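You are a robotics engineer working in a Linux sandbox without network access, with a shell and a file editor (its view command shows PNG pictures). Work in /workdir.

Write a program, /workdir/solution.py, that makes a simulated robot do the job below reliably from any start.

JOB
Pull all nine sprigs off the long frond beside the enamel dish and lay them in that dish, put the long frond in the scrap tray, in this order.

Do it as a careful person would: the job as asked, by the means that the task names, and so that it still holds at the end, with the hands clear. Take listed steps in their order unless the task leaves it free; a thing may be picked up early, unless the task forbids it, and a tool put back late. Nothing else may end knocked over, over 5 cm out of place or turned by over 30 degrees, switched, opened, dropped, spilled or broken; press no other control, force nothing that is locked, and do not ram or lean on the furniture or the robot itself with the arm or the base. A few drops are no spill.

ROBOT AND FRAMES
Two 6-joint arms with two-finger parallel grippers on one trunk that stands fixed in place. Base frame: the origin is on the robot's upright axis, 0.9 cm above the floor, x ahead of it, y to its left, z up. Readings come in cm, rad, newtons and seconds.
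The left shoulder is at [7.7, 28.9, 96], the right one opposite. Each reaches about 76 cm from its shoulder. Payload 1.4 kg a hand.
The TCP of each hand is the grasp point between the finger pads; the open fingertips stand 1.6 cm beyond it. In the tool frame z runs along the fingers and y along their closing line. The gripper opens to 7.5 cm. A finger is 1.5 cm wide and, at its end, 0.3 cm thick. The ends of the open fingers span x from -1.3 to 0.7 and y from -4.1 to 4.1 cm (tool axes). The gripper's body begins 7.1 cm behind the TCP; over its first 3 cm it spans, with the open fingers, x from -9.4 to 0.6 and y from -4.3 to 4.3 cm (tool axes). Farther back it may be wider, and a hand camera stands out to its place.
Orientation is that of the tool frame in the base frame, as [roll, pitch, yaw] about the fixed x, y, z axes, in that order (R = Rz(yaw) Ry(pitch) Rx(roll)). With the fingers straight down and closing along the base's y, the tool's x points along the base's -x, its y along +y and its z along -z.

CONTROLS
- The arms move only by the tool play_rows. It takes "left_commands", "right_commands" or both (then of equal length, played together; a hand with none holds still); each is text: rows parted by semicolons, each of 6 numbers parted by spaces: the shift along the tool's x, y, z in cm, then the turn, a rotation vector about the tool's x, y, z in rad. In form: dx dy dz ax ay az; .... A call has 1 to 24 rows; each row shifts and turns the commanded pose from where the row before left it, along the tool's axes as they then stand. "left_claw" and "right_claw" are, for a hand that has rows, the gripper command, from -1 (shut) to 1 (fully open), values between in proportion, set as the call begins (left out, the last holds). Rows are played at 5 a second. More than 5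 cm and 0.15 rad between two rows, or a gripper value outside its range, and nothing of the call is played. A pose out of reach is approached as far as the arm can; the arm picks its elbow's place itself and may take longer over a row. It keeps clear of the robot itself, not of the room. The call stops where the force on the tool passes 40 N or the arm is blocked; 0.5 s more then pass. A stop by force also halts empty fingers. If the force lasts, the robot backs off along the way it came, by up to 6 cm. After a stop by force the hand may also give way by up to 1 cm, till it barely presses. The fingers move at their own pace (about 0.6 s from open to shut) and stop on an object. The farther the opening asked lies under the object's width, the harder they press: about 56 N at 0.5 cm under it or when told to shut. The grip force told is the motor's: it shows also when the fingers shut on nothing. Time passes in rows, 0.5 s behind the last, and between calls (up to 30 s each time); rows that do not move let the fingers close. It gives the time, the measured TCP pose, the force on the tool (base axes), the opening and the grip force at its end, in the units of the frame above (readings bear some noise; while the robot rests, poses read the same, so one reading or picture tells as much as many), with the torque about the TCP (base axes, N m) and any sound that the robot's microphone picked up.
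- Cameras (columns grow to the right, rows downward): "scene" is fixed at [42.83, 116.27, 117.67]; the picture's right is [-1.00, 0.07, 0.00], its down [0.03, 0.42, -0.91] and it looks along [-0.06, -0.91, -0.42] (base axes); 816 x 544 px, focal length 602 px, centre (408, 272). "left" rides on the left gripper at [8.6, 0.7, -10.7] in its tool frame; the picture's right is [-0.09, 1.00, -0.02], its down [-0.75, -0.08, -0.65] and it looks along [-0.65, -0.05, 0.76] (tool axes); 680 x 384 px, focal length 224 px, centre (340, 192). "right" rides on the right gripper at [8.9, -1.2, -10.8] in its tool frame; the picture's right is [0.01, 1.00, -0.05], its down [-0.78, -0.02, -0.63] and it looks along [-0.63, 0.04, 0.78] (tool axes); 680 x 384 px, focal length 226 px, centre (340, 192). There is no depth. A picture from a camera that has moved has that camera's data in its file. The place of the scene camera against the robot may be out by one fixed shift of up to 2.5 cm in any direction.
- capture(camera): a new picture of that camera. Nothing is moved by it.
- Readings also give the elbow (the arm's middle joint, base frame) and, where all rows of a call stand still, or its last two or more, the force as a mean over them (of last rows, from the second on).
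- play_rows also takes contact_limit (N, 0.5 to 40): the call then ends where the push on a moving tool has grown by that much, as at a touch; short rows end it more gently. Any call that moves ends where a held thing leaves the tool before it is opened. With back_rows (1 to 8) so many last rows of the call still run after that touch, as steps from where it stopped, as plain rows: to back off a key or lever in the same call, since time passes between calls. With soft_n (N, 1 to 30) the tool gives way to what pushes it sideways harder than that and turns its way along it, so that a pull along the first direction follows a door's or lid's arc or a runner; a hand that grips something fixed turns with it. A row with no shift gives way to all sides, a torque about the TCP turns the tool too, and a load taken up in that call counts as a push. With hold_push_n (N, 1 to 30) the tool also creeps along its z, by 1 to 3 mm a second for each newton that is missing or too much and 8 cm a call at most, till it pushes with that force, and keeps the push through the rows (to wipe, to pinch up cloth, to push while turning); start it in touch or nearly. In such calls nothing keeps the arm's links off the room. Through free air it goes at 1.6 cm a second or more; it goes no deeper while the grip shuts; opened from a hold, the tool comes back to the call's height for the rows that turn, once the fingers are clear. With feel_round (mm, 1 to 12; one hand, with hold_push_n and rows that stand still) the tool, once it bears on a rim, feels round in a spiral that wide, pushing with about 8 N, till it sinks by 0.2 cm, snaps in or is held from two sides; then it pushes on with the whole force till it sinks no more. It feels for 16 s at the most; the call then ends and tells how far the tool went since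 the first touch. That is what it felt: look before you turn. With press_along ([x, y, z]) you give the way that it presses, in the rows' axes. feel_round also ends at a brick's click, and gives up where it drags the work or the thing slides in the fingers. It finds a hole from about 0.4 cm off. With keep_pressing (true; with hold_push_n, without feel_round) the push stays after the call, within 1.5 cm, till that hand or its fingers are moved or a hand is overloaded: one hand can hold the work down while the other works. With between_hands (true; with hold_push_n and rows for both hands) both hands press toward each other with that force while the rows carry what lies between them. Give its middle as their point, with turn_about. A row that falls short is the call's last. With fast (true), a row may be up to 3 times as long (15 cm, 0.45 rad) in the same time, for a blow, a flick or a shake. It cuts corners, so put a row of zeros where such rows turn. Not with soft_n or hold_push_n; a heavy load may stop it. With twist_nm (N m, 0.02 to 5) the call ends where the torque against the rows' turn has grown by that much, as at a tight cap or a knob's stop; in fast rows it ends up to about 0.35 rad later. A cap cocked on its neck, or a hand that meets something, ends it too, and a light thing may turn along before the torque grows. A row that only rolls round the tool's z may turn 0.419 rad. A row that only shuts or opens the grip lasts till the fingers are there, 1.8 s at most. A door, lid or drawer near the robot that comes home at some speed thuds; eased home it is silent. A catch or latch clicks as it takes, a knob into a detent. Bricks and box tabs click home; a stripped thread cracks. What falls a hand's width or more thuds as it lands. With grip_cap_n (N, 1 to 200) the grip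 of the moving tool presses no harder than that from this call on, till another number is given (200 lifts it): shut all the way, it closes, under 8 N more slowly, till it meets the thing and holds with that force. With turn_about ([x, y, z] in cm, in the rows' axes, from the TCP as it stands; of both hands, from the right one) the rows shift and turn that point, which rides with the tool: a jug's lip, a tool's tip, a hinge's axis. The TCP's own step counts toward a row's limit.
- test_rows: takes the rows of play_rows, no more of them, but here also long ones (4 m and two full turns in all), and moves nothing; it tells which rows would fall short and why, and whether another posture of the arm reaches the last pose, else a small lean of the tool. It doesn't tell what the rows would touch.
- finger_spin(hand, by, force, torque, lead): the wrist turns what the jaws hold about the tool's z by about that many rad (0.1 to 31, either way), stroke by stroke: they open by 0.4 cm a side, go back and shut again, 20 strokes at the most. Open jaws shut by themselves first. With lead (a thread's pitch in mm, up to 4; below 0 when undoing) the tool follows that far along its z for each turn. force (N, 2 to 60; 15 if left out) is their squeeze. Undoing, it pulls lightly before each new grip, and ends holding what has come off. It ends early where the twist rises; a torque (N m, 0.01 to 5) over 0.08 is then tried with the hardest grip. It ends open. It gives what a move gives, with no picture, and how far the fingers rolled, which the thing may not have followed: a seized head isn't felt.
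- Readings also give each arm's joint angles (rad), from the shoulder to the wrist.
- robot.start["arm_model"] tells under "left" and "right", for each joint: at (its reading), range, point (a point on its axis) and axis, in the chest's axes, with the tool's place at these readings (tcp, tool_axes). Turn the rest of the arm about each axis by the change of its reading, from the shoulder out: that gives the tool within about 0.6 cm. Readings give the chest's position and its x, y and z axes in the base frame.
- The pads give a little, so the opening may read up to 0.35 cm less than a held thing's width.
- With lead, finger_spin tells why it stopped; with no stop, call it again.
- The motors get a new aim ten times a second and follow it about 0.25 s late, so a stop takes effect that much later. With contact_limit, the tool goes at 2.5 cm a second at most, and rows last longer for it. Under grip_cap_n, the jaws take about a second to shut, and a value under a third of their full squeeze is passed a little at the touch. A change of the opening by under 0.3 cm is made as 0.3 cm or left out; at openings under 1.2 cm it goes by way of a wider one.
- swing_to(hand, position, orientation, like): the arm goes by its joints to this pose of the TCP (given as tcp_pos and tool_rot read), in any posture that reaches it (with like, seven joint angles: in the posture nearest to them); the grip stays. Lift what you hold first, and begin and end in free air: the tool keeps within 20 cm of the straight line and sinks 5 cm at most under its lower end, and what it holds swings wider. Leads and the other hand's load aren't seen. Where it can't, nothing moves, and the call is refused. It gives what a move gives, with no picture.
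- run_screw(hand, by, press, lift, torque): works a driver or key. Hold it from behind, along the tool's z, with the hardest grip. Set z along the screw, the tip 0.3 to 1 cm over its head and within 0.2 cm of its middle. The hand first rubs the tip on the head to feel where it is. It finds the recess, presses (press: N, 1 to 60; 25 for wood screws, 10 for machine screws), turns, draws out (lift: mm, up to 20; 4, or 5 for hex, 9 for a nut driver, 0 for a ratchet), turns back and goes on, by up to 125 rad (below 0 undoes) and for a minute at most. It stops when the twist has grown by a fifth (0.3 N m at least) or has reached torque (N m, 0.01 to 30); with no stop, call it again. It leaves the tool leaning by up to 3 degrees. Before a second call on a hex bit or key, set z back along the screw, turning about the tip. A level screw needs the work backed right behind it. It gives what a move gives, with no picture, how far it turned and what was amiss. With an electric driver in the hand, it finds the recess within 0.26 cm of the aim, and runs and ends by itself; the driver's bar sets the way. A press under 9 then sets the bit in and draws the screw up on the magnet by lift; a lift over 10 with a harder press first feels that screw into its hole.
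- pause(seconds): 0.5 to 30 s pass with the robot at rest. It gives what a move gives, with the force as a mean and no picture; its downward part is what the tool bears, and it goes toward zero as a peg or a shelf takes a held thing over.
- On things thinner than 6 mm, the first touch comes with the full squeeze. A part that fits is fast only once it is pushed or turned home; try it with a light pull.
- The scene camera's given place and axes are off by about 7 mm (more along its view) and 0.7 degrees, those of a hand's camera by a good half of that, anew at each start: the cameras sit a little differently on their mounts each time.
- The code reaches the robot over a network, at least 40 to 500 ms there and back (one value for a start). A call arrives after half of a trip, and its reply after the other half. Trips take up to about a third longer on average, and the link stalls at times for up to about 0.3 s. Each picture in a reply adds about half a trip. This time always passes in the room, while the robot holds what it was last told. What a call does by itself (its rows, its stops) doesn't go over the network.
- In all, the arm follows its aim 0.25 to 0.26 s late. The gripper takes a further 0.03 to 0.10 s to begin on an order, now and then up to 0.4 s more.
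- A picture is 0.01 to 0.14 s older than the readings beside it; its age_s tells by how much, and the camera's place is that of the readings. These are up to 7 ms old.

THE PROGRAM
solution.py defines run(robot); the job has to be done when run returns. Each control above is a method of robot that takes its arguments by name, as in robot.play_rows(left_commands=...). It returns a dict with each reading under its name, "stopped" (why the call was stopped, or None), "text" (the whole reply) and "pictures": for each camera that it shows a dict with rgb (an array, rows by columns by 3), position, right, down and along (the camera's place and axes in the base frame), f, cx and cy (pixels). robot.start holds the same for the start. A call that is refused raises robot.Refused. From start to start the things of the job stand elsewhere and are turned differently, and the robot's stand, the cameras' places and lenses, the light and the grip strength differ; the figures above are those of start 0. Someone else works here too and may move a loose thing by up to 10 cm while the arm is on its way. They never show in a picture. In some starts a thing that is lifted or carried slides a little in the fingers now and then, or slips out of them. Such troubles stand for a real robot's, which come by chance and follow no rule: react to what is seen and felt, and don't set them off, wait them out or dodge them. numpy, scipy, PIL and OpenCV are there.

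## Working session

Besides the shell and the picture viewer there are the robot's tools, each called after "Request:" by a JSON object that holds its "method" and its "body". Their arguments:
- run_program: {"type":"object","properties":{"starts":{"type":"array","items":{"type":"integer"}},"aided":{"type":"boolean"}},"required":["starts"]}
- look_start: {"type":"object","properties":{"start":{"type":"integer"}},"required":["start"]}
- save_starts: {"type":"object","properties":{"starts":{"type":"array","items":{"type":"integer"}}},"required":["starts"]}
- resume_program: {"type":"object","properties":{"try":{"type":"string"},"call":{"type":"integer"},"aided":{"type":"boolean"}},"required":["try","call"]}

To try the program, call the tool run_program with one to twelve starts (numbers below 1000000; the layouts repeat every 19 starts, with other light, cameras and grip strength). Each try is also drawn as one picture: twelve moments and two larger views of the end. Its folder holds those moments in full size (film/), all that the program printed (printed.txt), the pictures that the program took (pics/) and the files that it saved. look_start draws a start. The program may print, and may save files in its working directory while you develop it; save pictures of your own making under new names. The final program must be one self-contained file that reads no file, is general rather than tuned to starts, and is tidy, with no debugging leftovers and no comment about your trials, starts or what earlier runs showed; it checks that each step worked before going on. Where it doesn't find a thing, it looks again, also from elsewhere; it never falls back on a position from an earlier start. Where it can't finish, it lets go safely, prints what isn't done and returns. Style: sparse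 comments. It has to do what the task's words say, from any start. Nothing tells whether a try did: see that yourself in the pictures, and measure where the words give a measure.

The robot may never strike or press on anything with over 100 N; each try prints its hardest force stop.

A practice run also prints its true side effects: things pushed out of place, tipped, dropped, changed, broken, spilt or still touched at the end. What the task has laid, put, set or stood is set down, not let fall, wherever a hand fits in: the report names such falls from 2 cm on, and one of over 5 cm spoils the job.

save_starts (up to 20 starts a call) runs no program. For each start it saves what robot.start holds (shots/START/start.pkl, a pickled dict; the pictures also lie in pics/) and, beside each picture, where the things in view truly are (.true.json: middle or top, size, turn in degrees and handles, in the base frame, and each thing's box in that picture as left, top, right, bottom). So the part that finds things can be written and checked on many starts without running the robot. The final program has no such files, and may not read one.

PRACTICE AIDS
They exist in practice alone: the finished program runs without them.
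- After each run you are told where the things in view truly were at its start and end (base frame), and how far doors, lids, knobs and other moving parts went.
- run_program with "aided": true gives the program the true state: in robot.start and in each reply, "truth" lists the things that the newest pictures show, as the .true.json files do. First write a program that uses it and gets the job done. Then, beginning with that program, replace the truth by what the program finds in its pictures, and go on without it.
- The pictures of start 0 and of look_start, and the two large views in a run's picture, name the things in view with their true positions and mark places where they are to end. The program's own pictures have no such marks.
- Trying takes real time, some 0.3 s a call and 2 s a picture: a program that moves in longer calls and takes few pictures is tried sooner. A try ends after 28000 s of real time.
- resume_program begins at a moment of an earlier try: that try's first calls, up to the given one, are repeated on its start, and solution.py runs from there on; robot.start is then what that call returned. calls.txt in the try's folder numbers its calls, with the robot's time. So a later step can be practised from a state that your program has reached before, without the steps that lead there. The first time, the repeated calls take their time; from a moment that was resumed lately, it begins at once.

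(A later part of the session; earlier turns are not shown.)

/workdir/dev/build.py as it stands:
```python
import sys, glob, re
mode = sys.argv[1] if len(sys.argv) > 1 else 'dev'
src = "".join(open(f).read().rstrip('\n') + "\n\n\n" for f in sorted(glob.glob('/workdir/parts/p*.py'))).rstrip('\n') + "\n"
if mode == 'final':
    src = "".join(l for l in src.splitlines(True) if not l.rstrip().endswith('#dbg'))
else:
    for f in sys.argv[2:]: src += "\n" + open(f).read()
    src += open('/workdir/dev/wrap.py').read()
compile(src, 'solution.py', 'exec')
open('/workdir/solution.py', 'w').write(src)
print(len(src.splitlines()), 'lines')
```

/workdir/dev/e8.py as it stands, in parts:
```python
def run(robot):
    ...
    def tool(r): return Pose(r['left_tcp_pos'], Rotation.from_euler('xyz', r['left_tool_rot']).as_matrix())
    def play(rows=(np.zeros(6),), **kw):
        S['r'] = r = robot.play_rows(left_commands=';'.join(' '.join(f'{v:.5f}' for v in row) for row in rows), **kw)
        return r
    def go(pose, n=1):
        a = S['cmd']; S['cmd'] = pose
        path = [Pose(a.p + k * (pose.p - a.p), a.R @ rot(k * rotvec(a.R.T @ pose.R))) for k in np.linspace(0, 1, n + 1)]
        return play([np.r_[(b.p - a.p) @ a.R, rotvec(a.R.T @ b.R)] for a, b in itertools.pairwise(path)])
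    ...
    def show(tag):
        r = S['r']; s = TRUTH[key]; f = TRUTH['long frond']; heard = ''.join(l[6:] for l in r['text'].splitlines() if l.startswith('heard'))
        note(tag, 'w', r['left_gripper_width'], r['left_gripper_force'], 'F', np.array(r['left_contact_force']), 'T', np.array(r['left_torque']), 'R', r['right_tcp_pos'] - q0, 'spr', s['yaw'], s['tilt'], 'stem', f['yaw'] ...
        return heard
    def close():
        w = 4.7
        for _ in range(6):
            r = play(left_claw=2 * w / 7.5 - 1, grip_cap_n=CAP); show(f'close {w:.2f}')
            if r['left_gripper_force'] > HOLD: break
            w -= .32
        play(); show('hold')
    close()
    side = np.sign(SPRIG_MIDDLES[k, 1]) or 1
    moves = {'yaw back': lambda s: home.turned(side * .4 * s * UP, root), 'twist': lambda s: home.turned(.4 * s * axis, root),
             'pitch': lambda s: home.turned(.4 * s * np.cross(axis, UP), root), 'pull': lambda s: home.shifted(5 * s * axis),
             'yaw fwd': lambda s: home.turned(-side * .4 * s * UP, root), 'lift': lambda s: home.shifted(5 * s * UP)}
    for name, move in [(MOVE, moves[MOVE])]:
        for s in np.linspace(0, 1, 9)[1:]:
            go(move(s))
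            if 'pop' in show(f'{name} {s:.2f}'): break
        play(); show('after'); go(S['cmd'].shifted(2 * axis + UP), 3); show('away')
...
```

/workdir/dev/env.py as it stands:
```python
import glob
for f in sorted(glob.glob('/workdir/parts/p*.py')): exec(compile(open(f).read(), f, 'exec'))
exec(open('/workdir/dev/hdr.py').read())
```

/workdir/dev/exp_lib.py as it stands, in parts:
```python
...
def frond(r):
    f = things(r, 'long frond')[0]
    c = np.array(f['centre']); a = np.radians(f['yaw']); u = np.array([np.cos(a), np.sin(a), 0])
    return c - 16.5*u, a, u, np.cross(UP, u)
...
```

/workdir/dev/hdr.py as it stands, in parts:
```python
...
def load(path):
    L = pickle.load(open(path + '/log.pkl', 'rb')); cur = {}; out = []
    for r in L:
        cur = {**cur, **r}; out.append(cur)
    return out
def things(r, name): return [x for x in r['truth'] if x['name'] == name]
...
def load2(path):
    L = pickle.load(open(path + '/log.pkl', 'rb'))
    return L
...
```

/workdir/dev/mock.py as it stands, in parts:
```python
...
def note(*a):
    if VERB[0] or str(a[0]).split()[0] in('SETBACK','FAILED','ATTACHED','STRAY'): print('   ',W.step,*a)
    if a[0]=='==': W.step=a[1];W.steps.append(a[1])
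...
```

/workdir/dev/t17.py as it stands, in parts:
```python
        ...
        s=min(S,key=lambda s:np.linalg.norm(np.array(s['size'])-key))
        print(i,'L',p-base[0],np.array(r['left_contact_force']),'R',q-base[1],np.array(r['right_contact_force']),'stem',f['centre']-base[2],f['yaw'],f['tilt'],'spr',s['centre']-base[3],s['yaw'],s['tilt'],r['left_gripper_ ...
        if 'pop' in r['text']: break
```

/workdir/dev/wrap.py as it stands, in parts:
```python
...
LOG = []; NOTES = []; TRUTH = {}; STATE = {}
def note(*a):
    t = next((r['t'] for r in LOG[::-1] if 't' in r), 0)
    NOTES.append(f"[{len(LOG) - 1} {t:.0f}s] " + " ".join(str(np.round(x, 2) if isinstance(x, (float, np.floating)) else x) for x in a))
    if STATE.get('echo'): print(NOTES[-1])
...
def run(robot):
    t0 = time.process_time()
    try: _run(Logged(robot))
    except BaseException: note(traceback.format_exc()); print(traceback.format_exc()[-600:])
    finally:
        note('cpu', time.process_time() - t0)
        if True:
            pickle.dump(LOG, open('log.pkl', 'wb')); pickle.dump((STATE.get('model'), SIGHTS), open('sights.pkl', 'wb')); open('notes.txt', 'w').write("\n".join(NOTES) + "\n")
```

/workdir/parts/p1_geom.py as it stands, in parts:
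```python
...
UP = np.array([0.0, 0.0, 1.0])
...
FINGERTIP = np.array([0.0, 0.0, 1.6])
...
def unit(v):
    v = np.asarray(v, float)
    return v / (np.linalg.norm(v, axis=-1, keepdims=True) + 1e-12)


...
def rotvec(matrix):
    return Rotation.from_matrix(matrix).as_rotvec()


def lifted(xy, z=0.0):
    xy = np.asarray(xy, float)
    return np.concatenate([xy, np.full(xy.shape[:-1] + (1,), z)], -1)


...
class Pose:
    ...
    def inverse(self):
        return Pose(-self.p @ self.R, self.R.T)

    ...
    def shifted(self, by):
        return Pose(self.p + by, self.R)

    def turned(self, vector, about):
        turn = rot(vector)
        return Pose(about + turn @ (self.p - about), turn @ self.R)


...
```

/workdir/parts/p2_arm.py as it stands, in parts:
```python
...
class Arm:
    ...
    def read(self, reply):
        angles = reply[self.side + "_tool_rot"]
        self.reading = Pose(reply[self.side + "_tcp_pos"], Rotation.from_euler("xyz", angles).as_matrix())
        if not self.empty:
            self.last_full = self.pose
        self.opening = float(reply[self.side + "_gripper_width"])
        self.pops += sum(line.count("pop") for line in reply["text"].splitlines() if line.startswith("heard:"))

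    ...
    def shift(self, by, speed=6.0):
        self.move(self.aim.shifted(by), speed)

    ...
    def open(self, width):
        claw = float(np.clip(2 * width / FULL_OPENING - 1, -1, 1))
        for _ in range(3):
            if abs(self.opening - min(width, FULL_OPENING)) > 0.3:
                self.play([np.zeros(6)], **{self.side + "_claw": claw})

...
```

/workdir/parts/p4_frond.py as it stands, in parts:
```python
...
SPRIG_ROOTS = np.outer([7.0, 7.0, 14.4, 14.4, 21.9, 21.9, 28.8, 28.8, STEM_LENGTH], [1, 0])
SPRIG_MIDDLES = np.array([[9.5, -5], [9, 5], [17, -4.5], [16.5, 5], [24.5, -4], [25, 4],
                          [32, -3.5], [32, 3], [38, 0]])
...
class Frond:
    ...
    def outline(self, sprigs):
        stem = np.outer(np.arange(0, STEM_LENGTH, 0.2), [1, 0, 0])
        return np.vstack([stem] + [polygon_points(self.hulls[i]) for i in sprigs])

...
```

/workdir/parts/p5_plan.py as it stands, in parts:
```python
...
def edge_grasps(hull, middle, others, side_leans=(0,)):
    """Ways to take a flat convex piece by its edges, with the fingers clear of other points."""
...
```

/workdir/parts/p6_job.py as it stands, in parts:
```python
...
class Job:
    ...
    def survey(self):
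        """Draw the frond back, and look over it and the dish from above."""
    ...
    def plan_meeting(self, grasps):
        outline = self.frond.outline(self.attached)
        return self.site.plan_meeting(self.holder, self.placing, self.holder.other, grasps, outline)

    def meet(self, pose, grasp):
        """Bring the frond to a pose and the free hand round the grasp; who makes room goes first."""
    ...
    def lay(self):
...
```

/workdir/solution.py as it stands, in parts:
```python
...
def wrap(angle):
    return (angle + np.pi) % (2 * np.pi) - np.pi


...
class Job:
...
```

```bash
cd /workdir; python3 - <<'E'
exec(open('/workdir/dev/env.py').read())
for run in ('016','017','018'):
    L=load2(f'runs/{run}_start64'); print(run)
    p0=np.array(L[1]['left_tcp_pos']); R=Rotation.from_euler('xyz',L[1]['left_tool_rot']).as_matrix()
    print(p0, L[1]['right_tcp_pos'])
    for r in L[1:9]:
        R1=Rotation.from_euler('xyz',r['left_tool_rot']).as_matrix()
        s=[t for t in things(r,'leafy sprig') if t['size'][0]==5.4][0]
        print(r['t'],r['left_gripper_width'],r['left_gripper_force'],(r['left_tcp_pos']-p0)@R,np.degrees(rotvec(R.T@R1)),np.array(r.get('left_mean force',[0,0,0]))@R,s['centre'],s['foot_top_z'])
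L=load2('runs/015_start76')
for i in range(114,119):
    r=L[i]; print(i,r.get('left_tcp_pos'),r.get('left_gripper_width'),[(t['centre'],t['yaw'],t['tilt']) for t in things(r,'leafy sprig') if t['size'][:2] in ([5.6,5.4],[6.6,4.5])],'thud' in r['text'])
E
```

```text
016
[45.5  14.   81.54] [48.23, -9.27, 82.01]
255.6 6.53 0.1 [0. 0. 0.] [0. 0. 0.] [0.21 0.02 0.09] [45.0, 14.2, 81.2] [80.3, 82.1]
257.3 4.77 0.0 [0.11 0.13 0.24] [-0.41  0.01  0.17] [ 0.07  0.31 -0.16] [45.0, 14.2, 81.2] [80.3, 82.1]
258.7 4.39 0.7 [0.07 0.15 0.24] [-0.38  0.13  0.27] [-0.28  0.37  0.11] [45.0, 14.2, 81.2] [80.3, 82.1]
260.2 3.99 2.2 [0.05 0.17 0.26] [-0.41  0.13  0.38] [ 0.68  0.03 -0.1 ] [45.0, 14.2, 81.2] [80.3, 82.1]
265.9 3.89 3.0 [0.04 0.17 0.25] [-0.44  0.13  0.27] [ 0.17 -0.53  0.04] [45.0, 14.2, 81.2] [80.3, 82.1]
271.6 3.89 2.5 [0.05 0.17 0.25] [-0.44  0.13  0.27] [ 0.12 -0.48  0.06] [45.0, 14.2, 81.2] [80.3, 82.1]
277.2 3.89 3.2 [0.05 0.17 0.25] [-0.44  0.13  0.27] [ 0.05 -0.47 -0.05] [45.0, 14.2, 81.2] [80.3, 82.1]
278.1 3.89 3.0 [0.05 0.17 0.25] [-0.44  0.13  0.27] [-0.18 -0.38  0.08] [45.0, 14.2, 81.2] [80.3, 82.1]
017
[45.51 14.   81.53] [48.22, -9.28, 82.01]
255.6 6.53 0.0 [0. 0. 0.] [0. 0. 0.] [-0.17  0.01 -0.28] [45.0, 14.2, 81.2] [80.3, 82.1]
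258.0 4.64 0.4 [0.02 0.07 0.21] [-0.18  0.01  0.17] [-0.28  0.02  0.17] [45.0, 14.2, 81.2] [80.3, 82.1]
259.4 4.24 0.5 [0.02 0.14 0.18] [-0.36 -0.11  0.17] [ 0.17 -0.06 -0.05] [45.0, 14.2, 81.2] [80.3, 82.1]
260.8 4.01 0.2 [0.05 0.22 0.23] [-0.51 -0.1   0.45] [ 0.33  0.29 -0.33] [45.0, 14.2, 81.2] [80.3, 82.1]
262.3 3.74 0.0 [0.06 0.24 0.23] [-0.54 -0.08  0.78] [ 0.08 -0.22  0.21] [45.0, 14.2, 81.2] [80.3, 82.1]
264.0 3.44 0.0 [0.09 0.23 0.21] [-0.51 -0.08  0.89] [ 0.02 -0.38  0.12] [44.9, 14.2, 81.2] [80.3, 82.1]
265.4 3.17 4.8 [0.02 0.25 0.24] [-0.44 -0.08  0.72] [-0.2  -0.93  0.19] [44.9, 14.2, 81.2] [80.3, 82.1]
266.3 3.17 4.6 [0.07 0.22 0.21] [-0.35 -0.02  0.83] [-0.62  0.17  0.06] [44.9, 14.2, 81.2] [80.3, 82.1]
018
[45.51 14.   81.53] [48.22, -9.28, 82.01]
255.6 6.53 0.0 [0. 0. 0.] [0. 0. 0.] [-0.17  0.01 -0.28] [45.0, 14.2, 81.2] [80.3, 82.1]
257.5 4.64 0.2 [0.05 0.09 0.23] [-0.18  0.01  0.17] [-0.23  0.08  0.08] [45.0, 14.2, 81.2] [80.3, 82.1]
258.9 4.24 0.5 [0.03 0.13 0.21] [-0.3  -0.11  0.17] [ 0.26 -0.39 -0.1 ] [45.0, 14.2, 81.2] [80.3, 82.1]
260.7 4.03 0.1 [-0.02  0.14  0.19] [-0.31  0.02  0.55] [ 0.52  0.28 -0.36] [45.2, 14.2, 79.2] [76.2, 82.3]
262.4 3.97 3.4 [-0.01  0.12  0.17] [-0.31 -0.09  0.56] [-0.11 -0.01  0.04] [45.6, 14.8, 80.5] [78.9, 82.2]
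263.4 3.97 3.5 [-0.01  0.12  0.17] [-0.31 -0.09  0.56] [ 0.12 -0.15  0.1 ] [45.6, 14.8, 80.5] [78.9, 82.2]
264.3 3.97 3.6 [0.07 0.26 0.24] [-0.69 -2.26  0.86] [0. 0. 0.] [45.5, 15.0, 80.4] [78.7, 82.1]
265.2 3.97 3.4 [0.06 0.21 0.  ] [-0.77 -5.06  1.02] [0. 0. 0.] [45.6, 15.0, 80.7] [78.7, 82.6]
114 [50.9, 19.4, 76.94] 4.32 [([51.8, 19.6, 77.2], 147.0, 1), ([43.9, 18.9, 75.4], 159.0, 0)] False
115 [50.95, 19.47, 76.56] 4.32 [([51.8, 19.6, 76.8], 147.0, 1), ([43.9, 18.9, 75.4], 159.0, 0)] False
116 [50.97, 19.47, 76.45] 5.3 [([51.8, 19.6, 75.4], 147.0, 0), ([43.9, 18.9, 75.4], 159.0, 0)] True
117 [50.53, 19.45, 82.61] 5.3 [([51.8, 19.6, 75.4], 147.0, 0), ([43.9, 18.9, 75.4], 159.0, 0)] False
118 [39.67, -2.02, 98.22] 5.3 [([51.8, 19.6, 75.4], 147.0, 0), ([43.9, 18.9, 75.4], 159.0, 0)] False
```

```bash
cd /workdir; python3 - <<'E'
s=open('dev/e8.py').read()
head=s[:s.index("    def close():")]
open('dev/e9.py','w').write(head+'''
    play(left_claw=2 * 5.2 / 7.5 - 1, grip_cap_n=2.5)
    home = S['cmd'].shifted(.08 * home.R[:, 1])
    for dz, dx in [(0, 0), (0, 0), (0, 0), (0, .5), (0, 1), (0, 1.5), (0, -.5), (0, -1), (0, -1.5), (.6, 0), (1.2, 0), (.6, .7), (1.2, .7), (-.6, 0), (0, 0)]:
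        go(home.shifted(dz * UP + dx * unit(home.R[:, 0] * [1, 1, 0])), 2)
        out = []; w = 4.6 + .25 * dx
        for _ in range(7):
            r = play(left_claw=2 * w / 7.5 - 1); out.append(f"{r['left_gripper_width']}/{r['left_gripper_force']}")
            if r['left_gripper_force'] > 1.8 or 'pop' in r['text']: break
            w = r['left_gripper_width'] - .31
        note(dz, dx, P.inverse(tool(r)(FINGERTIP)), *out)
        if 'pop' in r['text']: return
        play(left_claw=2 * 5.5 / 7.5 - 1)
''')
E
python3 dev/build.py dev dev/e9.py
```

```text
1670 lines
```

Request:
{"method": "resume_program", "body": {"try": "015_start64", "call": 164, "aided": true}}

```text
start 64: the program ran to its end; ended at 283 s after 23 calls; force stops 0; side effects: long sprig broken; long frond is still touched; picture: runs/020_start64/film.png
truly, at the start (base frame, cm): enamel dish middle [45.2, 17.3, 77.1], turned 102.0 degrees; leafy sprig middle [51.1, -30.1, 76.5], turned 99.0 degrees; leafy sprig middle [42.4, -32.0, 76.5], turned 99.0 degrees; leafy sprig middle [49.4, -22.8, 76.5], turned 99.0 degrees; leafy sprig middle [41.3, -24.4, 76.5], turned 99.0 degrees; leafy sprig middle [47.9, -15.2, 76.5], turned 99.0 degrees; leafy sprig middle [40.8, -16.1, 76.5], turned 99.0 degrees; leafy sprig middle [46.7, -8.6, 76.5], turned 99.0 degrees; leafy sprig middle [40.2, -9.1, 76.5], turned 99.0 degrees; leafy sprig middle [42.2, -3.7, 76.5], turned 99.0 degrees; long frond middle [45.6, -23.6, 75.9], turned 99.0 degrees; scrap tray top [40.7, 60.4, 76.0], turned 90.0 degrees
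truly, at the end (base frame, cm): enamel dish middle [45.2, 17.3, 77.1], turned 102.0 degrees; leafy sprig middle [50.1, -0.1, 81.2], turned 107.0 degrees; leafy sprig middle [41.7, -3.2, 81.1], turned 107.0 degrees; leafy sprig middle [47.5, 6.9, 81.2], turned 107.0 degrees; leafy sprig middle [39.6, 4.2, 81.2], turned 107.0 degrees; leafy sprig middle [44.9, 14.2, 76.9], turned 108.0 degrees; leafy sprig middle [44.0, 25.5, 77.1], turned 53.0 degrees; leafy sprig middle [46.3, 7.5, 76.9], turned 114.0 degrees; leafy sprig middle [48.0, 28.2, 76.9], turned 14.0 degrees; leafy sprig middle [38.7, 25.8, 76.9], turned 156.0 degrees; long frond middle [43.8, 5.6, 80.6], turned 107.0 degrees; scrap tray top [40.7, 60.4, 76.0], turned 90.0 degrees; large steel basin middle [82.0, -6.3, 83.0], turned 145.0 degrees; steel bowl middle [74.1, 32.3, 82.2], turned 117.0 degrees
```

```bash
cd /workdir; cut -c1-175 runs/020_start64/notes.txt | sed -E 's/^\[[0-9]+ //; s/ +/ /g' | head -70
```

```text
262s] FORCE left 3.61 7.5
262s] 0 0 [24.37 -4.37 -0.53] 4.54/0.2 4.16/1.3 3.61/7.5
270s] 0 0 [24.31 -4.29 -0.54] 4.62/0.0 4.22/1.4 3.95/0.1 3.8/2.2
277s] FORCE left 3.82 19.4
277s] 0 0 [24.43 -4.34 -0.56] 4.51/0.0 4.22/0.4 3.93/0.0 3.82/19.4
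283s] HEARD play_rows heard: pop
283s] 0 0.5 [24.08 -3.89 -0.7 ] 4.54/0.1 4.26/1.0 3.99/0.1
283s] cpu 0.09
```

```bash
cd /workdir; python3 - <<'E'
s=open('dev/wrap.py').read()
s=s.replace("def note(*a):\n","""SNAPS = {}
def freeze(job):
    import io
    f = io.BytesIO()
    class P(pickle.Pickler):
        def persistent_id(s, o):
            if o is job.left.robot: return 'robot'
            if isinstance(o, type) and globals().get(o.__name__) is o: return o.__name__
    P(f).dump(job.__dict__); return f.getvalue()
def thaw(job, robot, run, call):
    import io
    class U(pickle.Unpickler):
        def persistent_load(s, name): return robot if name == 'robot' else globals()[name]
    def merge(new, old):
        for k, v in old.items():
            if k in ('left', 'right'): new[k].__dict__.update({a: b for a, b in v.__dict__.items() if a != 'other'})
            else: new[k] = v
    merge(job.__dict__, U(io.BytesIO(pickle.load(open(f'/workdir/runs/{run}/snaps.pkl', 'rb'))[call])).load())
if 'RESUME' in globals():
    _init = Job.__init__
    def init(self, robot): _init(self, robot); thaw(self, robot, *RESUME)
    Job.__init__ = init
def note(*a):
    if a[0] == '==': SNAPS[len(LOG) - 1 + globals().get('RESUME', (0, 0))[1]] = freeze(STATE['job'])
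""")
s=s.replace("pickle.dump(LOG, open('log.pkl', 'wb'));","pickle.dump(SNAPS, open('snaps.pkl', 'wb')); pickle.dump(LOG, open('log.pkl', 'wb'));")
open('dev/wrap.py','w').write(s)
E
python3 dev/build.py dev; cat > dev/snap.py <<'E'
import sys, os
H={}; exec(open('/workdir/dev/env.py').read(), H)
G={'__name__':'solution'}; exec(open('/workdir/solution.py').read(), G)
run=sys.argv[1]; G['STATE']['offline']=True
try: G['_run'](G['Logged'](H['Replay']('/workdir/runs/'+run,int(sys.argv[2]))))
except H['Done']: pass
G['pickle'].dump(G['SNAPS'],open(f'/workdir/runs/{run}/snaps.pkl','wb')); print({k:len(v)//1000 for k,v in G['SNAPS'].items()})
E
time python3 dev/snap.py 015_start64 345; grep '==' runs/015_start64/notes.txt | head -30 | tr '\n' ' '; du -sh runs; df -h /workdir | tail -1
```

```text
1659 lines
[0 0s] == find_dish [7 7s] == find_tray [11 14s] == learn_frond [35 48s] == pick_up_frond [56 90s] == pluck [72 118s] == lay [81 130s] == pluck [96 152s] == lay [105 165s] == pluck [121 191s] == lay [123 194s] == pluck [140 221s] == lay [149 234s] == pluck [170 266s] == lay [180 280s] == pluck [197 306s] == lay [205 321s] == pluck [223 348s] == lay [230 361s] == pluck [247 388s] == take_butt_back [264 409s] == pluck [282 440s] == lay [289 452s] == pluck [310 483s] == lay [319 497s] == gather [346 542s] == gather [357 558s] == scrap_stem [367 570s] == locate_frond [371 576s] == pick_up_frond [416 628s] == scrap_stem 1.1G	runs
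/dev/vda        252G  2.7G   79G   4% /Traceback (most recent call last):
  File "/workdir/dev/snap.py", line 5, in <module>
    try: G['_run'](G['Logged'](H['Replay']('/workdir/runs/'+run,int(sys.argv[2]))))
         ~~~~~~~~~^^^^^^^^^^^^^^^^^^^^^^^^^^^^^^^^^^^^^^^^^^^^^^^^^^^^^^^^^^^^^^^^^
  File "<string>", line 1578, in run
  File "<string>", line 1553, in work
  File "<string>", line 1386, in pluck
  File "<string>", line 1350, in meet
  File "<string>", line 1288, in close_in
  File "<string>", line 1277, in line_up
  File "<string>", line 355, in settle
  File "<string>", line 338, in move
  File "<string>", line 324, in play
  File "<string>", line 1633, in call
  File "<string>", line 40, in call
AssertionError: ('replay diverged', 164)

real	0m42.637s
user	0m47.897s
sys	0m0.770s
```

```bash
cd /workdir; sed -i "s/except H\['Done'\]: pass/except (H['Done'], AssertionError): G['SNAPS'][len(G['LOG'])-1]=G['freeze'](G['STATE']['job'])/" dev/snap.py; python3 dev/snap.py 015_start64 164
cat > dev/e10.py <<'E'
RESUME = ('015_start64', 164)
def trial(job, k, cap, name):
    arm = job.left; P = job.frond_pose
    key = min((t for t in TRUTH if isinstance(t, tuple)), key=lambda t: np.linalg.norm(TRUTH[t]['centre'] - arm.pose.p))
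    root = P(lifted(SPRIG_ROOTS[k], .3)); axis = P.R @ lifted(unit(SPRIG_MIDDLES[k] - SPRIG_ROOTS[k]))
    q0 = job.right.pose.p; p0 = arm.pose.p; B = np.array([axis, np.cross(UP, axis), UP])
    def show(tag):
        r = LOG[-1]; s = TRUTH[key]; f = TRUTH['long frond']; heard = ''.join(l[6:] for l in r['text'].splitlines() if l.startswith('heard'))
        note(tag, f"{r['left_gripper_width']}/{r['left_gripper_force']}", 'F', (B @ (np.array(r.get('right_mean force', r['right_contact_force'])) - r.get('left_mean force', r['left_contact_force'])) / 2).round(1), 'T', B @ r['left_torque'], 'L', B @ (arm.pose.p - p0), 'R', B @ (job.right.pose.p - q0), s['yaw'], s['tilt'], f['yaw'], f['tilt'], heard)
        return heard
    arm.play([np.zeros(6)] * 3, left_claw=-1, grip_cap_n=cap); show(f'sprig {k} cap {cap}')
    arm.play([np.zeros(6)] * 3); show('hold')
    home = arm.aim; side = np.sign(SPRIG_MIDDLES[k, 1]) or 1
    move = {'yaw back': lambda s: home.turned(side * .4 * s * UP, root), 'twist': lambda s: home.turned(.4 * s * axis, root),
            'pitch': lambda s: home.turned(.4 * s * np.cross(axis, UP), root), 'pull': lambda s: home.shifted(8 * s * axis),
            'yaw fwd': lambda s: home.turned(-side * .4 * s * UP, root), 'down': lambda s: home.shifted(-2.5 * s * UP), 'lift': lambda s: home.shifted(5 * s * UP),
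            'strip': lambda s: home.shifted(4 * s * P.R[:, 0]).turned(-side * .25 * s * UP, home.p + 4 * s * P.R[:, 0])}[name]
    for s in np.linspace(0, 1, 9)[1:]:
        arm.move(move(s), 4); h = 'pop' in LOG[-1]['text']; arm.play([np.zeros(6)] * 3)
        if 'pop' in show(f'{name} {s:.2f}') or h: break
    arm.shift(2 * axis + UP); show('away')
def run(robot):
    job = Job(robot); STATE['job'] = job
    for n, (cap, name) in enumerate(PLAN):
        k = job.attached[-1]
        hull, others = job.frond.hulls[k], job.frond.outline(job.attached[:-1])
        if n: job.survey()
        _, pose, grasp = job.plan_meeting(edge_grasps(hull, job.frond.leaves[k].mean(0)[:2], others, (0, -0.15, 0.15, -0.3, 0.3)))
        if n: job.meet(pose, grasp)
        trial(job, k, cap, name); job.attached.remove(k)
        job.load = job.left, grasp, hull
        if n < len(PLAN) - 1: job.lay()
PLAN = [(1.5, 'lift'), (1.5, 'pull'), (1.5, 'lift')]
E
python3 dev/build.py dev dev/e10.py
```

```text
{0: 1918, 7: 1920, 11: 1923, 35: 8218, 56: 8218, 72: 7988, 81: 7988, 96: 7988, 105: 7987, 121: 7988, 123: 7988, 140: 7988, 149: 7988, 163: 7988}
1693 lines
```

Request:
{"method": "resume_program", "body": {"try": "015_start64", "call": 164, "aided": true}}

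```text
start 64: the program ran to its end; ended at 255 s after 0 calls; force stops 0; side effects: long frond is still touched; picture: runs/021_start64/film.png
truly, at the start (base frame, cm): enamel dish middle [45.2, 17.3, 77.1], turned 102.0 degrees; leafy sprig middle [51.1, -30.1, 76.5], turned 99.0 degrees; leafy sprig middle [42.4, -32.0, 76.5], turned 99.0 degrees; leafy sprig middle [49.4, -22.8, 76.5], turned 99.0 degrees; leafy sprig middle [41.3, -24.4, 76.5], turned 99.0 degrees; leafy sprig middle [47.9, -15.2, 76.5], turned 99.0 degrees; leafy sprig middle [40.8, -16.1, 76.5], turned 99.0 degrees; leafy sprig middle [46.7, -8.6, 76.5], turned 99.0 degrees; leafy sprig middle [40.2, -9.1, 76.5], turned 99.0 degrees; leafy sprig middle [42.2, -3.7, 76.5], turned 99.0 degrees; long frond middle [45.6, -23.6, 75.9], turned 99.0 degrees; scrap tray top [40.7, 60.4, 76.0], turned 90.0 degrees
truly, at the end (base frame, cm): enamel dish middle [45.2, 17.3, 77.1], turned 102.0 degrees; leafy sprig middle [50.2, -0.2, 81.1], turned 107.0 degrees; leafy sprig middle [41.8, -3.2, 81.1], turned 107.0 degrees; leafy sprig middle [47.5, 6.9, 81.2], turned 107.0 degrees; leafy sprig middle [39.7, 4.2, 81.2], turned 107.0 degrees; leafy sprig middle [45.0, 14.2, 81.2], turned 107.0 degrees; leafy sprig middle [44.0, 25.5, 77.1], turned 53.0 degrees; leafy sprig middle [46.3, 7.5, 76.9], turned 114.0 degrees; leafy sprig middle [48.0, 28.2, 76.9], turned 14.0 degrees; leafy sprig middle [38.7, 25.8, 76.9], turned 156.0 degrees; long frond middle [43.8, 5.6, 80.5], turned 107.0 degrees; scrap tray top [40.7, 60.4, 76.0], turned 90.0 degrees; steel bowl middle [74.1, 32.3, 82.2], turned 117.0 degrees; large steel basin middle [82.0, -6.3, 83.0], turned 145.0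 degrees
robot); STATE['job'] = job
  File "solution.py", line 1644, in init
    def init(self, robot): _init(self, robot); thaw(self, robot, *RESUME)
                           ~~~~~^^^^^^^^^^^^^
  File "solution.py", line 1114, in __init__
    self.left, self.right = Arm(robot, "left"), Arm(robot, "right")
                                                ~~~^^^^^^^^^^^^^^^^
  File "solution.py", line 290, in __init__
    self.mount = self.reading.inverse @ stated_camera(robot.start["pictures"][side])
                                                      ~~~~~~~~~~~~~~~~~~~~~~~^^^^^^
KeyError: 'right'
```

```bash
cd /workdir; grep -v -e line_up -e leafiness -e 'sight 0.[89]' runs/021_start64/notes.txt | cut -c1-175 | sed -E 's/^\[[0-9]+ //; s/ +/ /g' | head -70
```

```text
255s] Traceback (most recent call last):
 File "solution.py", line 1688, in run
 try: _run(Logged(robot))
 ~~~~^^^^^^^^^^^^^^^
 File "solution.py", line 1608, in run
 job = Job(robot); STATE['job'] = job
 File "solution.py", line 1644, in init
 def init(self, robot): _init(self, robot); thaw(self, robot, *RESUME)
 ~~~~~^^^^^^^^^^^^^
 File "solution.py", line 1114, in __init__
 self.left, self.right = Arm(robot, "left"), Arm(robot, "right")
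 ~~~^^^^^^^^^^^^^^^^
 File "solution.py", line 290, in __init__
 self.mount = self.reading.inverse @ stated_camera(robot.start["pictures"][side])
 ~~~~~~~~~~~~~~~~~~~~~~~^^^^^^
KeyError: 'right'

255s] cpu 0.03
```

```bash
cd /workdir; python3 - <<'E'
s=open('dev/wrap.py').read()
a=s.index("SNAPS = {}"); b=s.index("def note(*a):")
s=s[:a]+'''SNAPS = {}
def freeze(job):
    import io
    f = io.BytesIO()
    class P(pickle.Pickler):
        def persistent_id(s, o):
            if o is job.left.robot: return 'robot'
            if isinstance(o, type) and globals().get(o.__name__) is o: return o.__name__
            if isinstance(o, np.ndarray) and o.nbytes > 20000:
                key = f'#{hash(o.tobytes())}'; SNAPS.setdefault(key, o.copy()); return key
    P(f).dump(job.__dict__); return f.getvalue()
def thaw(job, robot, run, call):
    import io
    store = pickle.load(open(f'/workdir/runs/{run}/snaps.pkl', 'rb'))
    class U(pickle.Unpickler):
        def persistent_load(s, name): return robot if name == 'robot' else store[name] if name[0] == '#' else globals()[name]
    old = U(io.BytesIO(store[max(k for k in store if isinstance(k, int) and k <= call)])).load()
    for k, v in old.items():
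        if k in ('left', 'right'): v.__dict__ = {**job.__dict__[k].__dict__, **v.__dict__}
        job.__dict__[k] = v
if 'RESUME' in globals():
    _init = Job.__init__
    def init(self, robot):
        _init(self, type('R', (), {'start': pickle.load(open('/workdir/shots/0/start.pkl', 'rb'))})); thaw(self, robot, *RESUME)
    Job.__init__ = init
'''+s[b:]
open('dev/wrap.py','w').write(s)
E
ls shots | head -3; python3 dev/build.py dev dev/e10.py
```

```text
0
1
10
1696 lines
```

Request:
{"method": "resume_program", "body": {"try": "015_start64", "call": 164, "aided": true}}

```text
start 64: the program ran to its end; ended at 367 s after 78 calls; force stops 0; side effects: long frond is still touched; long sprig is still touched; picture: runs/022_start64/film.png
truly, at the start (base frame, cm): enamel dish middle [45.2, 17.3, 77.1], turned 102.0 degrees; leafy sprig middle [51.1, -30.1, 76.5], turned 99.0 degrees; leafy sprig middle [42.4, -32.0, 76.5], turned 99.0 degrees; leafy sprig middle [49.4, -22.8, 76.5], turned 99.0 degrees; leafy sprig middle [41.3, -24.4, 76.5], turned 99.0 degrees; leafy sprig middle [47.9, -15.2, 76.5], turned 99.0 degrees; leafy sprig middle [40.8, -16.1, 76.5], turned 99.0 degrees; leafy sprig middle [46.7, -8.6, 76.5], turned 99.0 degrees; leafy sprig middle [40.2, -9.1, 76.5], turned 99.0 degrees; leafy sprig middle [42.2, -3.7, 76.5], turned 99.0 degrees; long frond middle [45.6, -23.6, 75.9], turned 99.0 degrees; scrap tray top [40.7, 60.4, 76.0], turned 90.0 degrees
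truly, at the end (base frame, cm): enamel dish middle [45.3, 17.3, 77.1], turned 102.0 degrees; leafy sprig middle [49.8, 6.9, 81.1], turned 101.0 degrees; leafy sprig middle [41.2, 4.8, 81.1], turned 101.0 degrees; leafy sprig middle [49.9, 14.9, 83.4], turned 101.0 degrees; leafy sprig middle [48.8, 21.1, 76.9], turned 11.0 degrees; leafy sprig middle [39.5, 19.3, 76.9], turned 114.0 degrees; leafy sprig middle [44.0, 25.5, 77.1], turned 53.0 degrees; leafy sprig middle [46.3, 7.5, 76.9], turned 114.0 degrees; leafy sprig middle [48.0, 28.2, 76.9], turned 14.0 degrees; leafy sprig middle [38.7, 25.8, 76.9], turned 156.0 degrees; long frond middle [44.1, 13.3, 80.5], turned 101.0 degrees; scrap tray top [40.7, 60.4, 76.0], turned 90.0 degrees; steel bowl middle [74.1, 32.3, 82.2], turned 117.0 degrees; large steel basin middle [82.0, -6.3, 83.0], turned 145.0 degrees
```

```bash
cd /workdir; grep -v -e line_up -e leafiness -e 'sight 0.[89]' runs/022_start64/notes.txt | cut -c1-175 | sed -E 's/^\[[0-9]+ //; s/ +/ /g' | head -70
```

```text
258s] sprig 4 cap 1.5 4.18/1.4 F [-0.3 0.4 0. ] T [ 0.07 -0.02 -0.02] L [ 0.02 0.14 -0.21] R [-0.01 -0.03 0.01] 107.0 0 107.0 0 
259s] hold 4.18/1.4 F [-0.7 0.7 0. ] T [ 0.04 0. -0.02] L [ 0.02 0.14 -0.21] R [-0.01 -0.03 0.01] 107.0 0 107.0 0 
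261s] lift 0.12 4.18/1.9 F [-0.7 0.3 0.2] T [-0.01 0.03 -0.01] L [ 0.02 0.17 -0.13] R [-0.01 -0.02 0.02] 107.0 0 107.0 0 
264s] lift 0.25 4.18/0.9 F [-1. 0.3 0.3] T [-0.01 0.02 -0.04] L [-0. 0.26 0.11] R [0. 0.03 0.07] 107.0 1 107.0 1 
264s] HEARD play_rows heard: pop
266s] lift 0.38 4.18/1.2 F [-0.2 0.2 0. ] T [0.02 0.01 0.01] L [0.01 0.18 1.09] R [0.01 0.05 0.08] 107.0 1 107.0 1 
267s] away 4.18/0.9 F [-0.2 -0.4 0.2] T [-0.05 -0.03 0.03] L [ 2.09 -0.23 2.67] R [0.01 0.05 0.08] 107.0 1 107.0 1 
270s] SHORT right [-2.79 2.69 -0.38] 0.11
271s] SHORT right [-2.78 2.81 -0.43] -0.08
272s] SHORT right [-2.63 2.78 -0.38] -0.09
272s] LAY [3.45 4.68 0.72] 60.68 -0.97
279s] release [ 0.01 0.16 -0.16] 4.18
284s] SHORT left [-1.41 0.66 0.01] 0.15
284s] MEET left [3] cost 1.26 at [-1.5 3. 4.25] 99.51 tips [16.85 3.98 -0.35] -112.5 [-0.25 0. ] w 4.64 6.88
294s] SHORT right [-2.92 2.73 -0.01] 0.29
295s] SHORT right [-3.05 2.99 -0.06] 0.33
296s] SHORT right [-3.03 2.99 -0.04] 0.33
306s] FORCE left 4.12 16.9
306s] sprig 3 cap 1.5 4.12/16.9 F [ 0.2 0.4 -0. ] T [0.12 0.06 0.03] L [ 0.13 0.05 -0.16] R [0.01 0.02 0. ] 101.0 1 101.0 1 
308s] hold 3.57/5.4 F [ 0.3 0.4 -0.1] T [ 0. -0.02 -0.04] L [ 0.13 0.05 -0.16] R [-0. 0.02 -0.01] 101.0 1 101.0 1 
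311s] pull 0.12 3.57/5.5 F [ 1.7 -0.6 0.1] T [-0.04 0. 0.03] L [ 0.32 -0.01 -0.06] R [ 0.16 -0.01 0.05] 101.0 1 101.0 1 
312s] HEARD play_rows heard: pop
313s] pull 0.25 3.57/5.2 F [0.6 0.2 0.2] T [-0.01 0.02 -0.04] L [ 1.59 -0.14 -0.18] R [ 0.43 -0.07 0.11] 101.0 3 102.0 1 
314s] away 3.57/5.9 F [ 0.7 -0.4 -0.4] T [ 0. -0.01 -0.02] L [ 3.98 -0.48 0.69] R [ 0.43 -0.07 0.11] 101.0 4 102.0 1 
318s] SHORT right [-2.82 2.7 -0.34] 0.17
319s] SHORT right [-2.74 2.92 -0.31] 0.04
320s] SHORT right [-2.79 2.79 -0.32] 0.04
320s] LAY [ 3.09 -4.38 0.72] -102.02 -0.97
328s] SHORT left [ 0.93 -0.93 -0.23] 0.47
331s] SHORT left [ 1.05 -1.13 0.13] 0.47
331s] release [ 0.37 -0.36 -0.11] 3.57
334s] SHORT left [ 0.77 -1.06 -0.32] 0.48
337s] SHORT left [-1.53 0.35 -0.37] 0.15
337s] MEET left [2] cost 2.29 at [-6. -3. 4.25] 99.51 tips [16.71 -3.42 -0.35] -75.0 [-0.39 0. ] w 5.15 6.83
341s] SHORT left [-0.71 -1.1 0.27] 0.71
346s] SHORT right [-3.17 2.64 0.16] 0.37
347s] SHORT right [-3.1 2.87 0.03] 0.41
348s] SHORT right [-3.12 2.86 -0.05] 0.41
360s] sprig 2 cap 1.5 4.68/2.4 F [-0.4 -0.3 -0.1] T [-0. 0.03 -0.02] L [-0.02 0.08 -0.08] R [-0.01 -0.02 0. ] 101.0 0 101.0 0 
362s] hold 4.66/2.4 F [-1. -0.8 -0. ] T [-0.03 -0. -0.04] L [-0.02 0.08 -0.08] R [-0.01 -0.02 0. ] 101.0 0 101.0 0 
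364s] lift 0.12 4.66/2.2 F [-0.6 -0. 0.2] T [-0.03 -0. 0. ] L [-0.06 0.16 0.06] R [-0.03 -0.03 0.03] 101.0 0 101.0 0 
365s] HEARD play_rows heard: pop
366s] lift 0.25 4.66/2.1 F [-0.2 0.1 0.1] T [0. 0. 0.] L [-0.03 0.22 0.6 ] R [-0.02 0.05 0.1 ] 101.0 1 101.0 0 
367s] away 4.66/1.4 F [0.5 0. 0.4] T [ 0.01 -0.03 0.04] L [ 2.02 -0.4 2.47] R [-0.02 0.05 0.1 ] 101.0 1 101.0 0 
367s] cpu 8.56
```

```bash
cd /workdir; python3 - <<'E'
exec(open('/workdir/dev/env.py').read())
for run in ('022_start64','015_start64','015_start68','015_start70','015_start76'):
    L=[r for r in load2('runs/'+run) if 'left_gripper_width' in r]; print(run)
    for i,r in enumerate(L):
        c=r.get('call',(0,{}))[1]
        if c.get('grip_cap_n',99)<6 and 'grip_cap_n' not in L[i-1].get('call',(0,{}))[1] and i:
            print(f"  {L[i-1]['left_gripper_width']}", *[f"+{b['t']-a['t']:.1f} {b['left_gripper_width']}/{b['left_gripper_force']}" for a,b in zip(L[i-1:i+1],L[i:i+2])], end=' |')
    print()
E
```

```text
022_start64
  6.53 +3.3 4.18/1.4 +1.3 4.18/1.4 |  6.87 +4.5 4.12/16.9 +1.9 3.57/5.4 |  6.87 +4.2 4.68/2.4 +1.3 4.66/2.4 |
015_start64
  6.91 +3.9 3.86/2.6 +1.1 3.86/2.4 |  6.03 +3.6 4.07/3.7 +1.1 4.07/4.0 |  5.9 +4.1 3.42/1.6 +1.1 3.42/1.5 |  6.89 +3.8 4.16/2.2 +1.1 4.14/1.9 |  6.53 +4.5 3.78/16.6 +1.7 3.25/17.4 |  6.91 +3.7 4.18/2.4 +1.1 4.18/2.4 |  6.87 +3.6 4.62/1.5 +1.1 4.62/1.6 |  7.48 +3.8 4.72/2.1 +1.1 4.75/2.3 |  7.33 +4.1 4.64/2.1 +1.0 4.66/1.3 |
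015_start68
  6.6 +2.9 3.89/2.8 +0.9 3.86/1.9 |  6.44 +2.8 4.39/5.2 +0.9 4.32/2.1 |  6.01 +4.3 3.27/13.3 +1.5 3.17/4.5 |  6.86 +3.2 4.49/2.6 +1.9 3.99/0.5 |  6.37 +4.0 4.06/14.4 +1.5 3.86/5.5 |  6.83 +3.7 4.03/3.9 +1.0 4.03/3.3 |  6.83 +3.0 4.59/3.5 +1.0 4.55/1.5 |  7.26 +3.5 4.55/2.7 +1.0 4.52/1.2 |  7.49 +3.2 5.12/4.7 +1.0 5.05/1.6 |
015_start70
  6.51 +3.3 3.78/4.4 +1.1 3.74/3.2 |  6.67 +6.0 0.0/45.8 +1.1 0.0/46.2 |  6.08 +4.7 3.24/5.0 +1.1 3.2/3.6 |  6.86 +3.6 4.1/2.3 +1.0 4.1/2.8 |  6.4 +4.1 3.98/7.9 +1.0 3.9/4.2 |  6.94 +4.4 3.9/5.8 +1.0 3.86/4.5 |  6.79 +3.1 4.6/1.8 +1.1 4.6/1.5 |  7.22 +3.7 4.25/6.6 +1.0 4.17/2.4 |  7.29 +4.1 4.45/2.5 +1.0 4.45/2.5 |
015_start76
  6.7 +3.3 3.88/2.7 +1.0 3.86/2.7 |  6.77 +3.2 4.33/3.0 +1.1 4.32/1.8 |  6.9 +3.9 3.89/3.0 +1.0 3.88/1.9 |  6.95 +3.6 4.15/3.7 +1.0 4.11/2.8 |
```

```bash
cd /workdir; ls; ls parts dev; wc parts/*; cat dev/build.py
```

```text
dev
old
parts
pics
runs
shots
solution.py
start0
v
dev:
base.py
build.py
dense.py
e1.py
e10.py
e2.py
e3.py
e4.py
e5.py
e6.py
e7.py
e8.py
e9.py
env.py
ev.py
exp_lib.py
hdr.py
lag.py
mock.py
mont.py
reach.py
rect.py
see.py
sfm.py
snap.py
t1.py
t10.py
t11.py
t12.py
t13.py
t14.py
t15.py
t16.py
t17.py
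t2.py
t3.py
t4.py
t5.py
t6.py
t7.py
t8.py
t9.py
top.py
wrap.py

parts:
p1_geom.py
p2_arm.py
p3_vessel.py
p4_frond.py
p5_plan.py
p6_job.py
  212   968  7862 parts/p1_geom.py
  211   984  9507 parts/p2_arm.py
  215  1218 10691 parts/p3_vessel.py
  268  1831 15520 parts/p4_frond.py
  192  1497 11565 parts/p5_plan.py
  482  2317 23069 parts/p6_job.py
 1580  8815 78214 total
import sys, glob, re
mode = sys.argv[1] if len(sys.argv) > 1 else 'dev'
src = "".join(open(f).read().rstrip('\n') + "\n\n\n" for f in sorted(glob.glob('/workdir/parts/p*.py'))).rstrip('\n') + "\n"
if mode == 'final':
    src = "".join(l for l in src.splitlines(True) if not l.rstrip().endswith('#dbg'))
else:
    for f in sys.argv[2:]: src += "\n" + open(f).read()
    src += open('/workdir/dev/wrap.py').read()
compile(src, 'solution.py', 'exec')
open('/workdir/solution.py', 'w').write(src)
print(len(src.splitlines()), 'lines')
```

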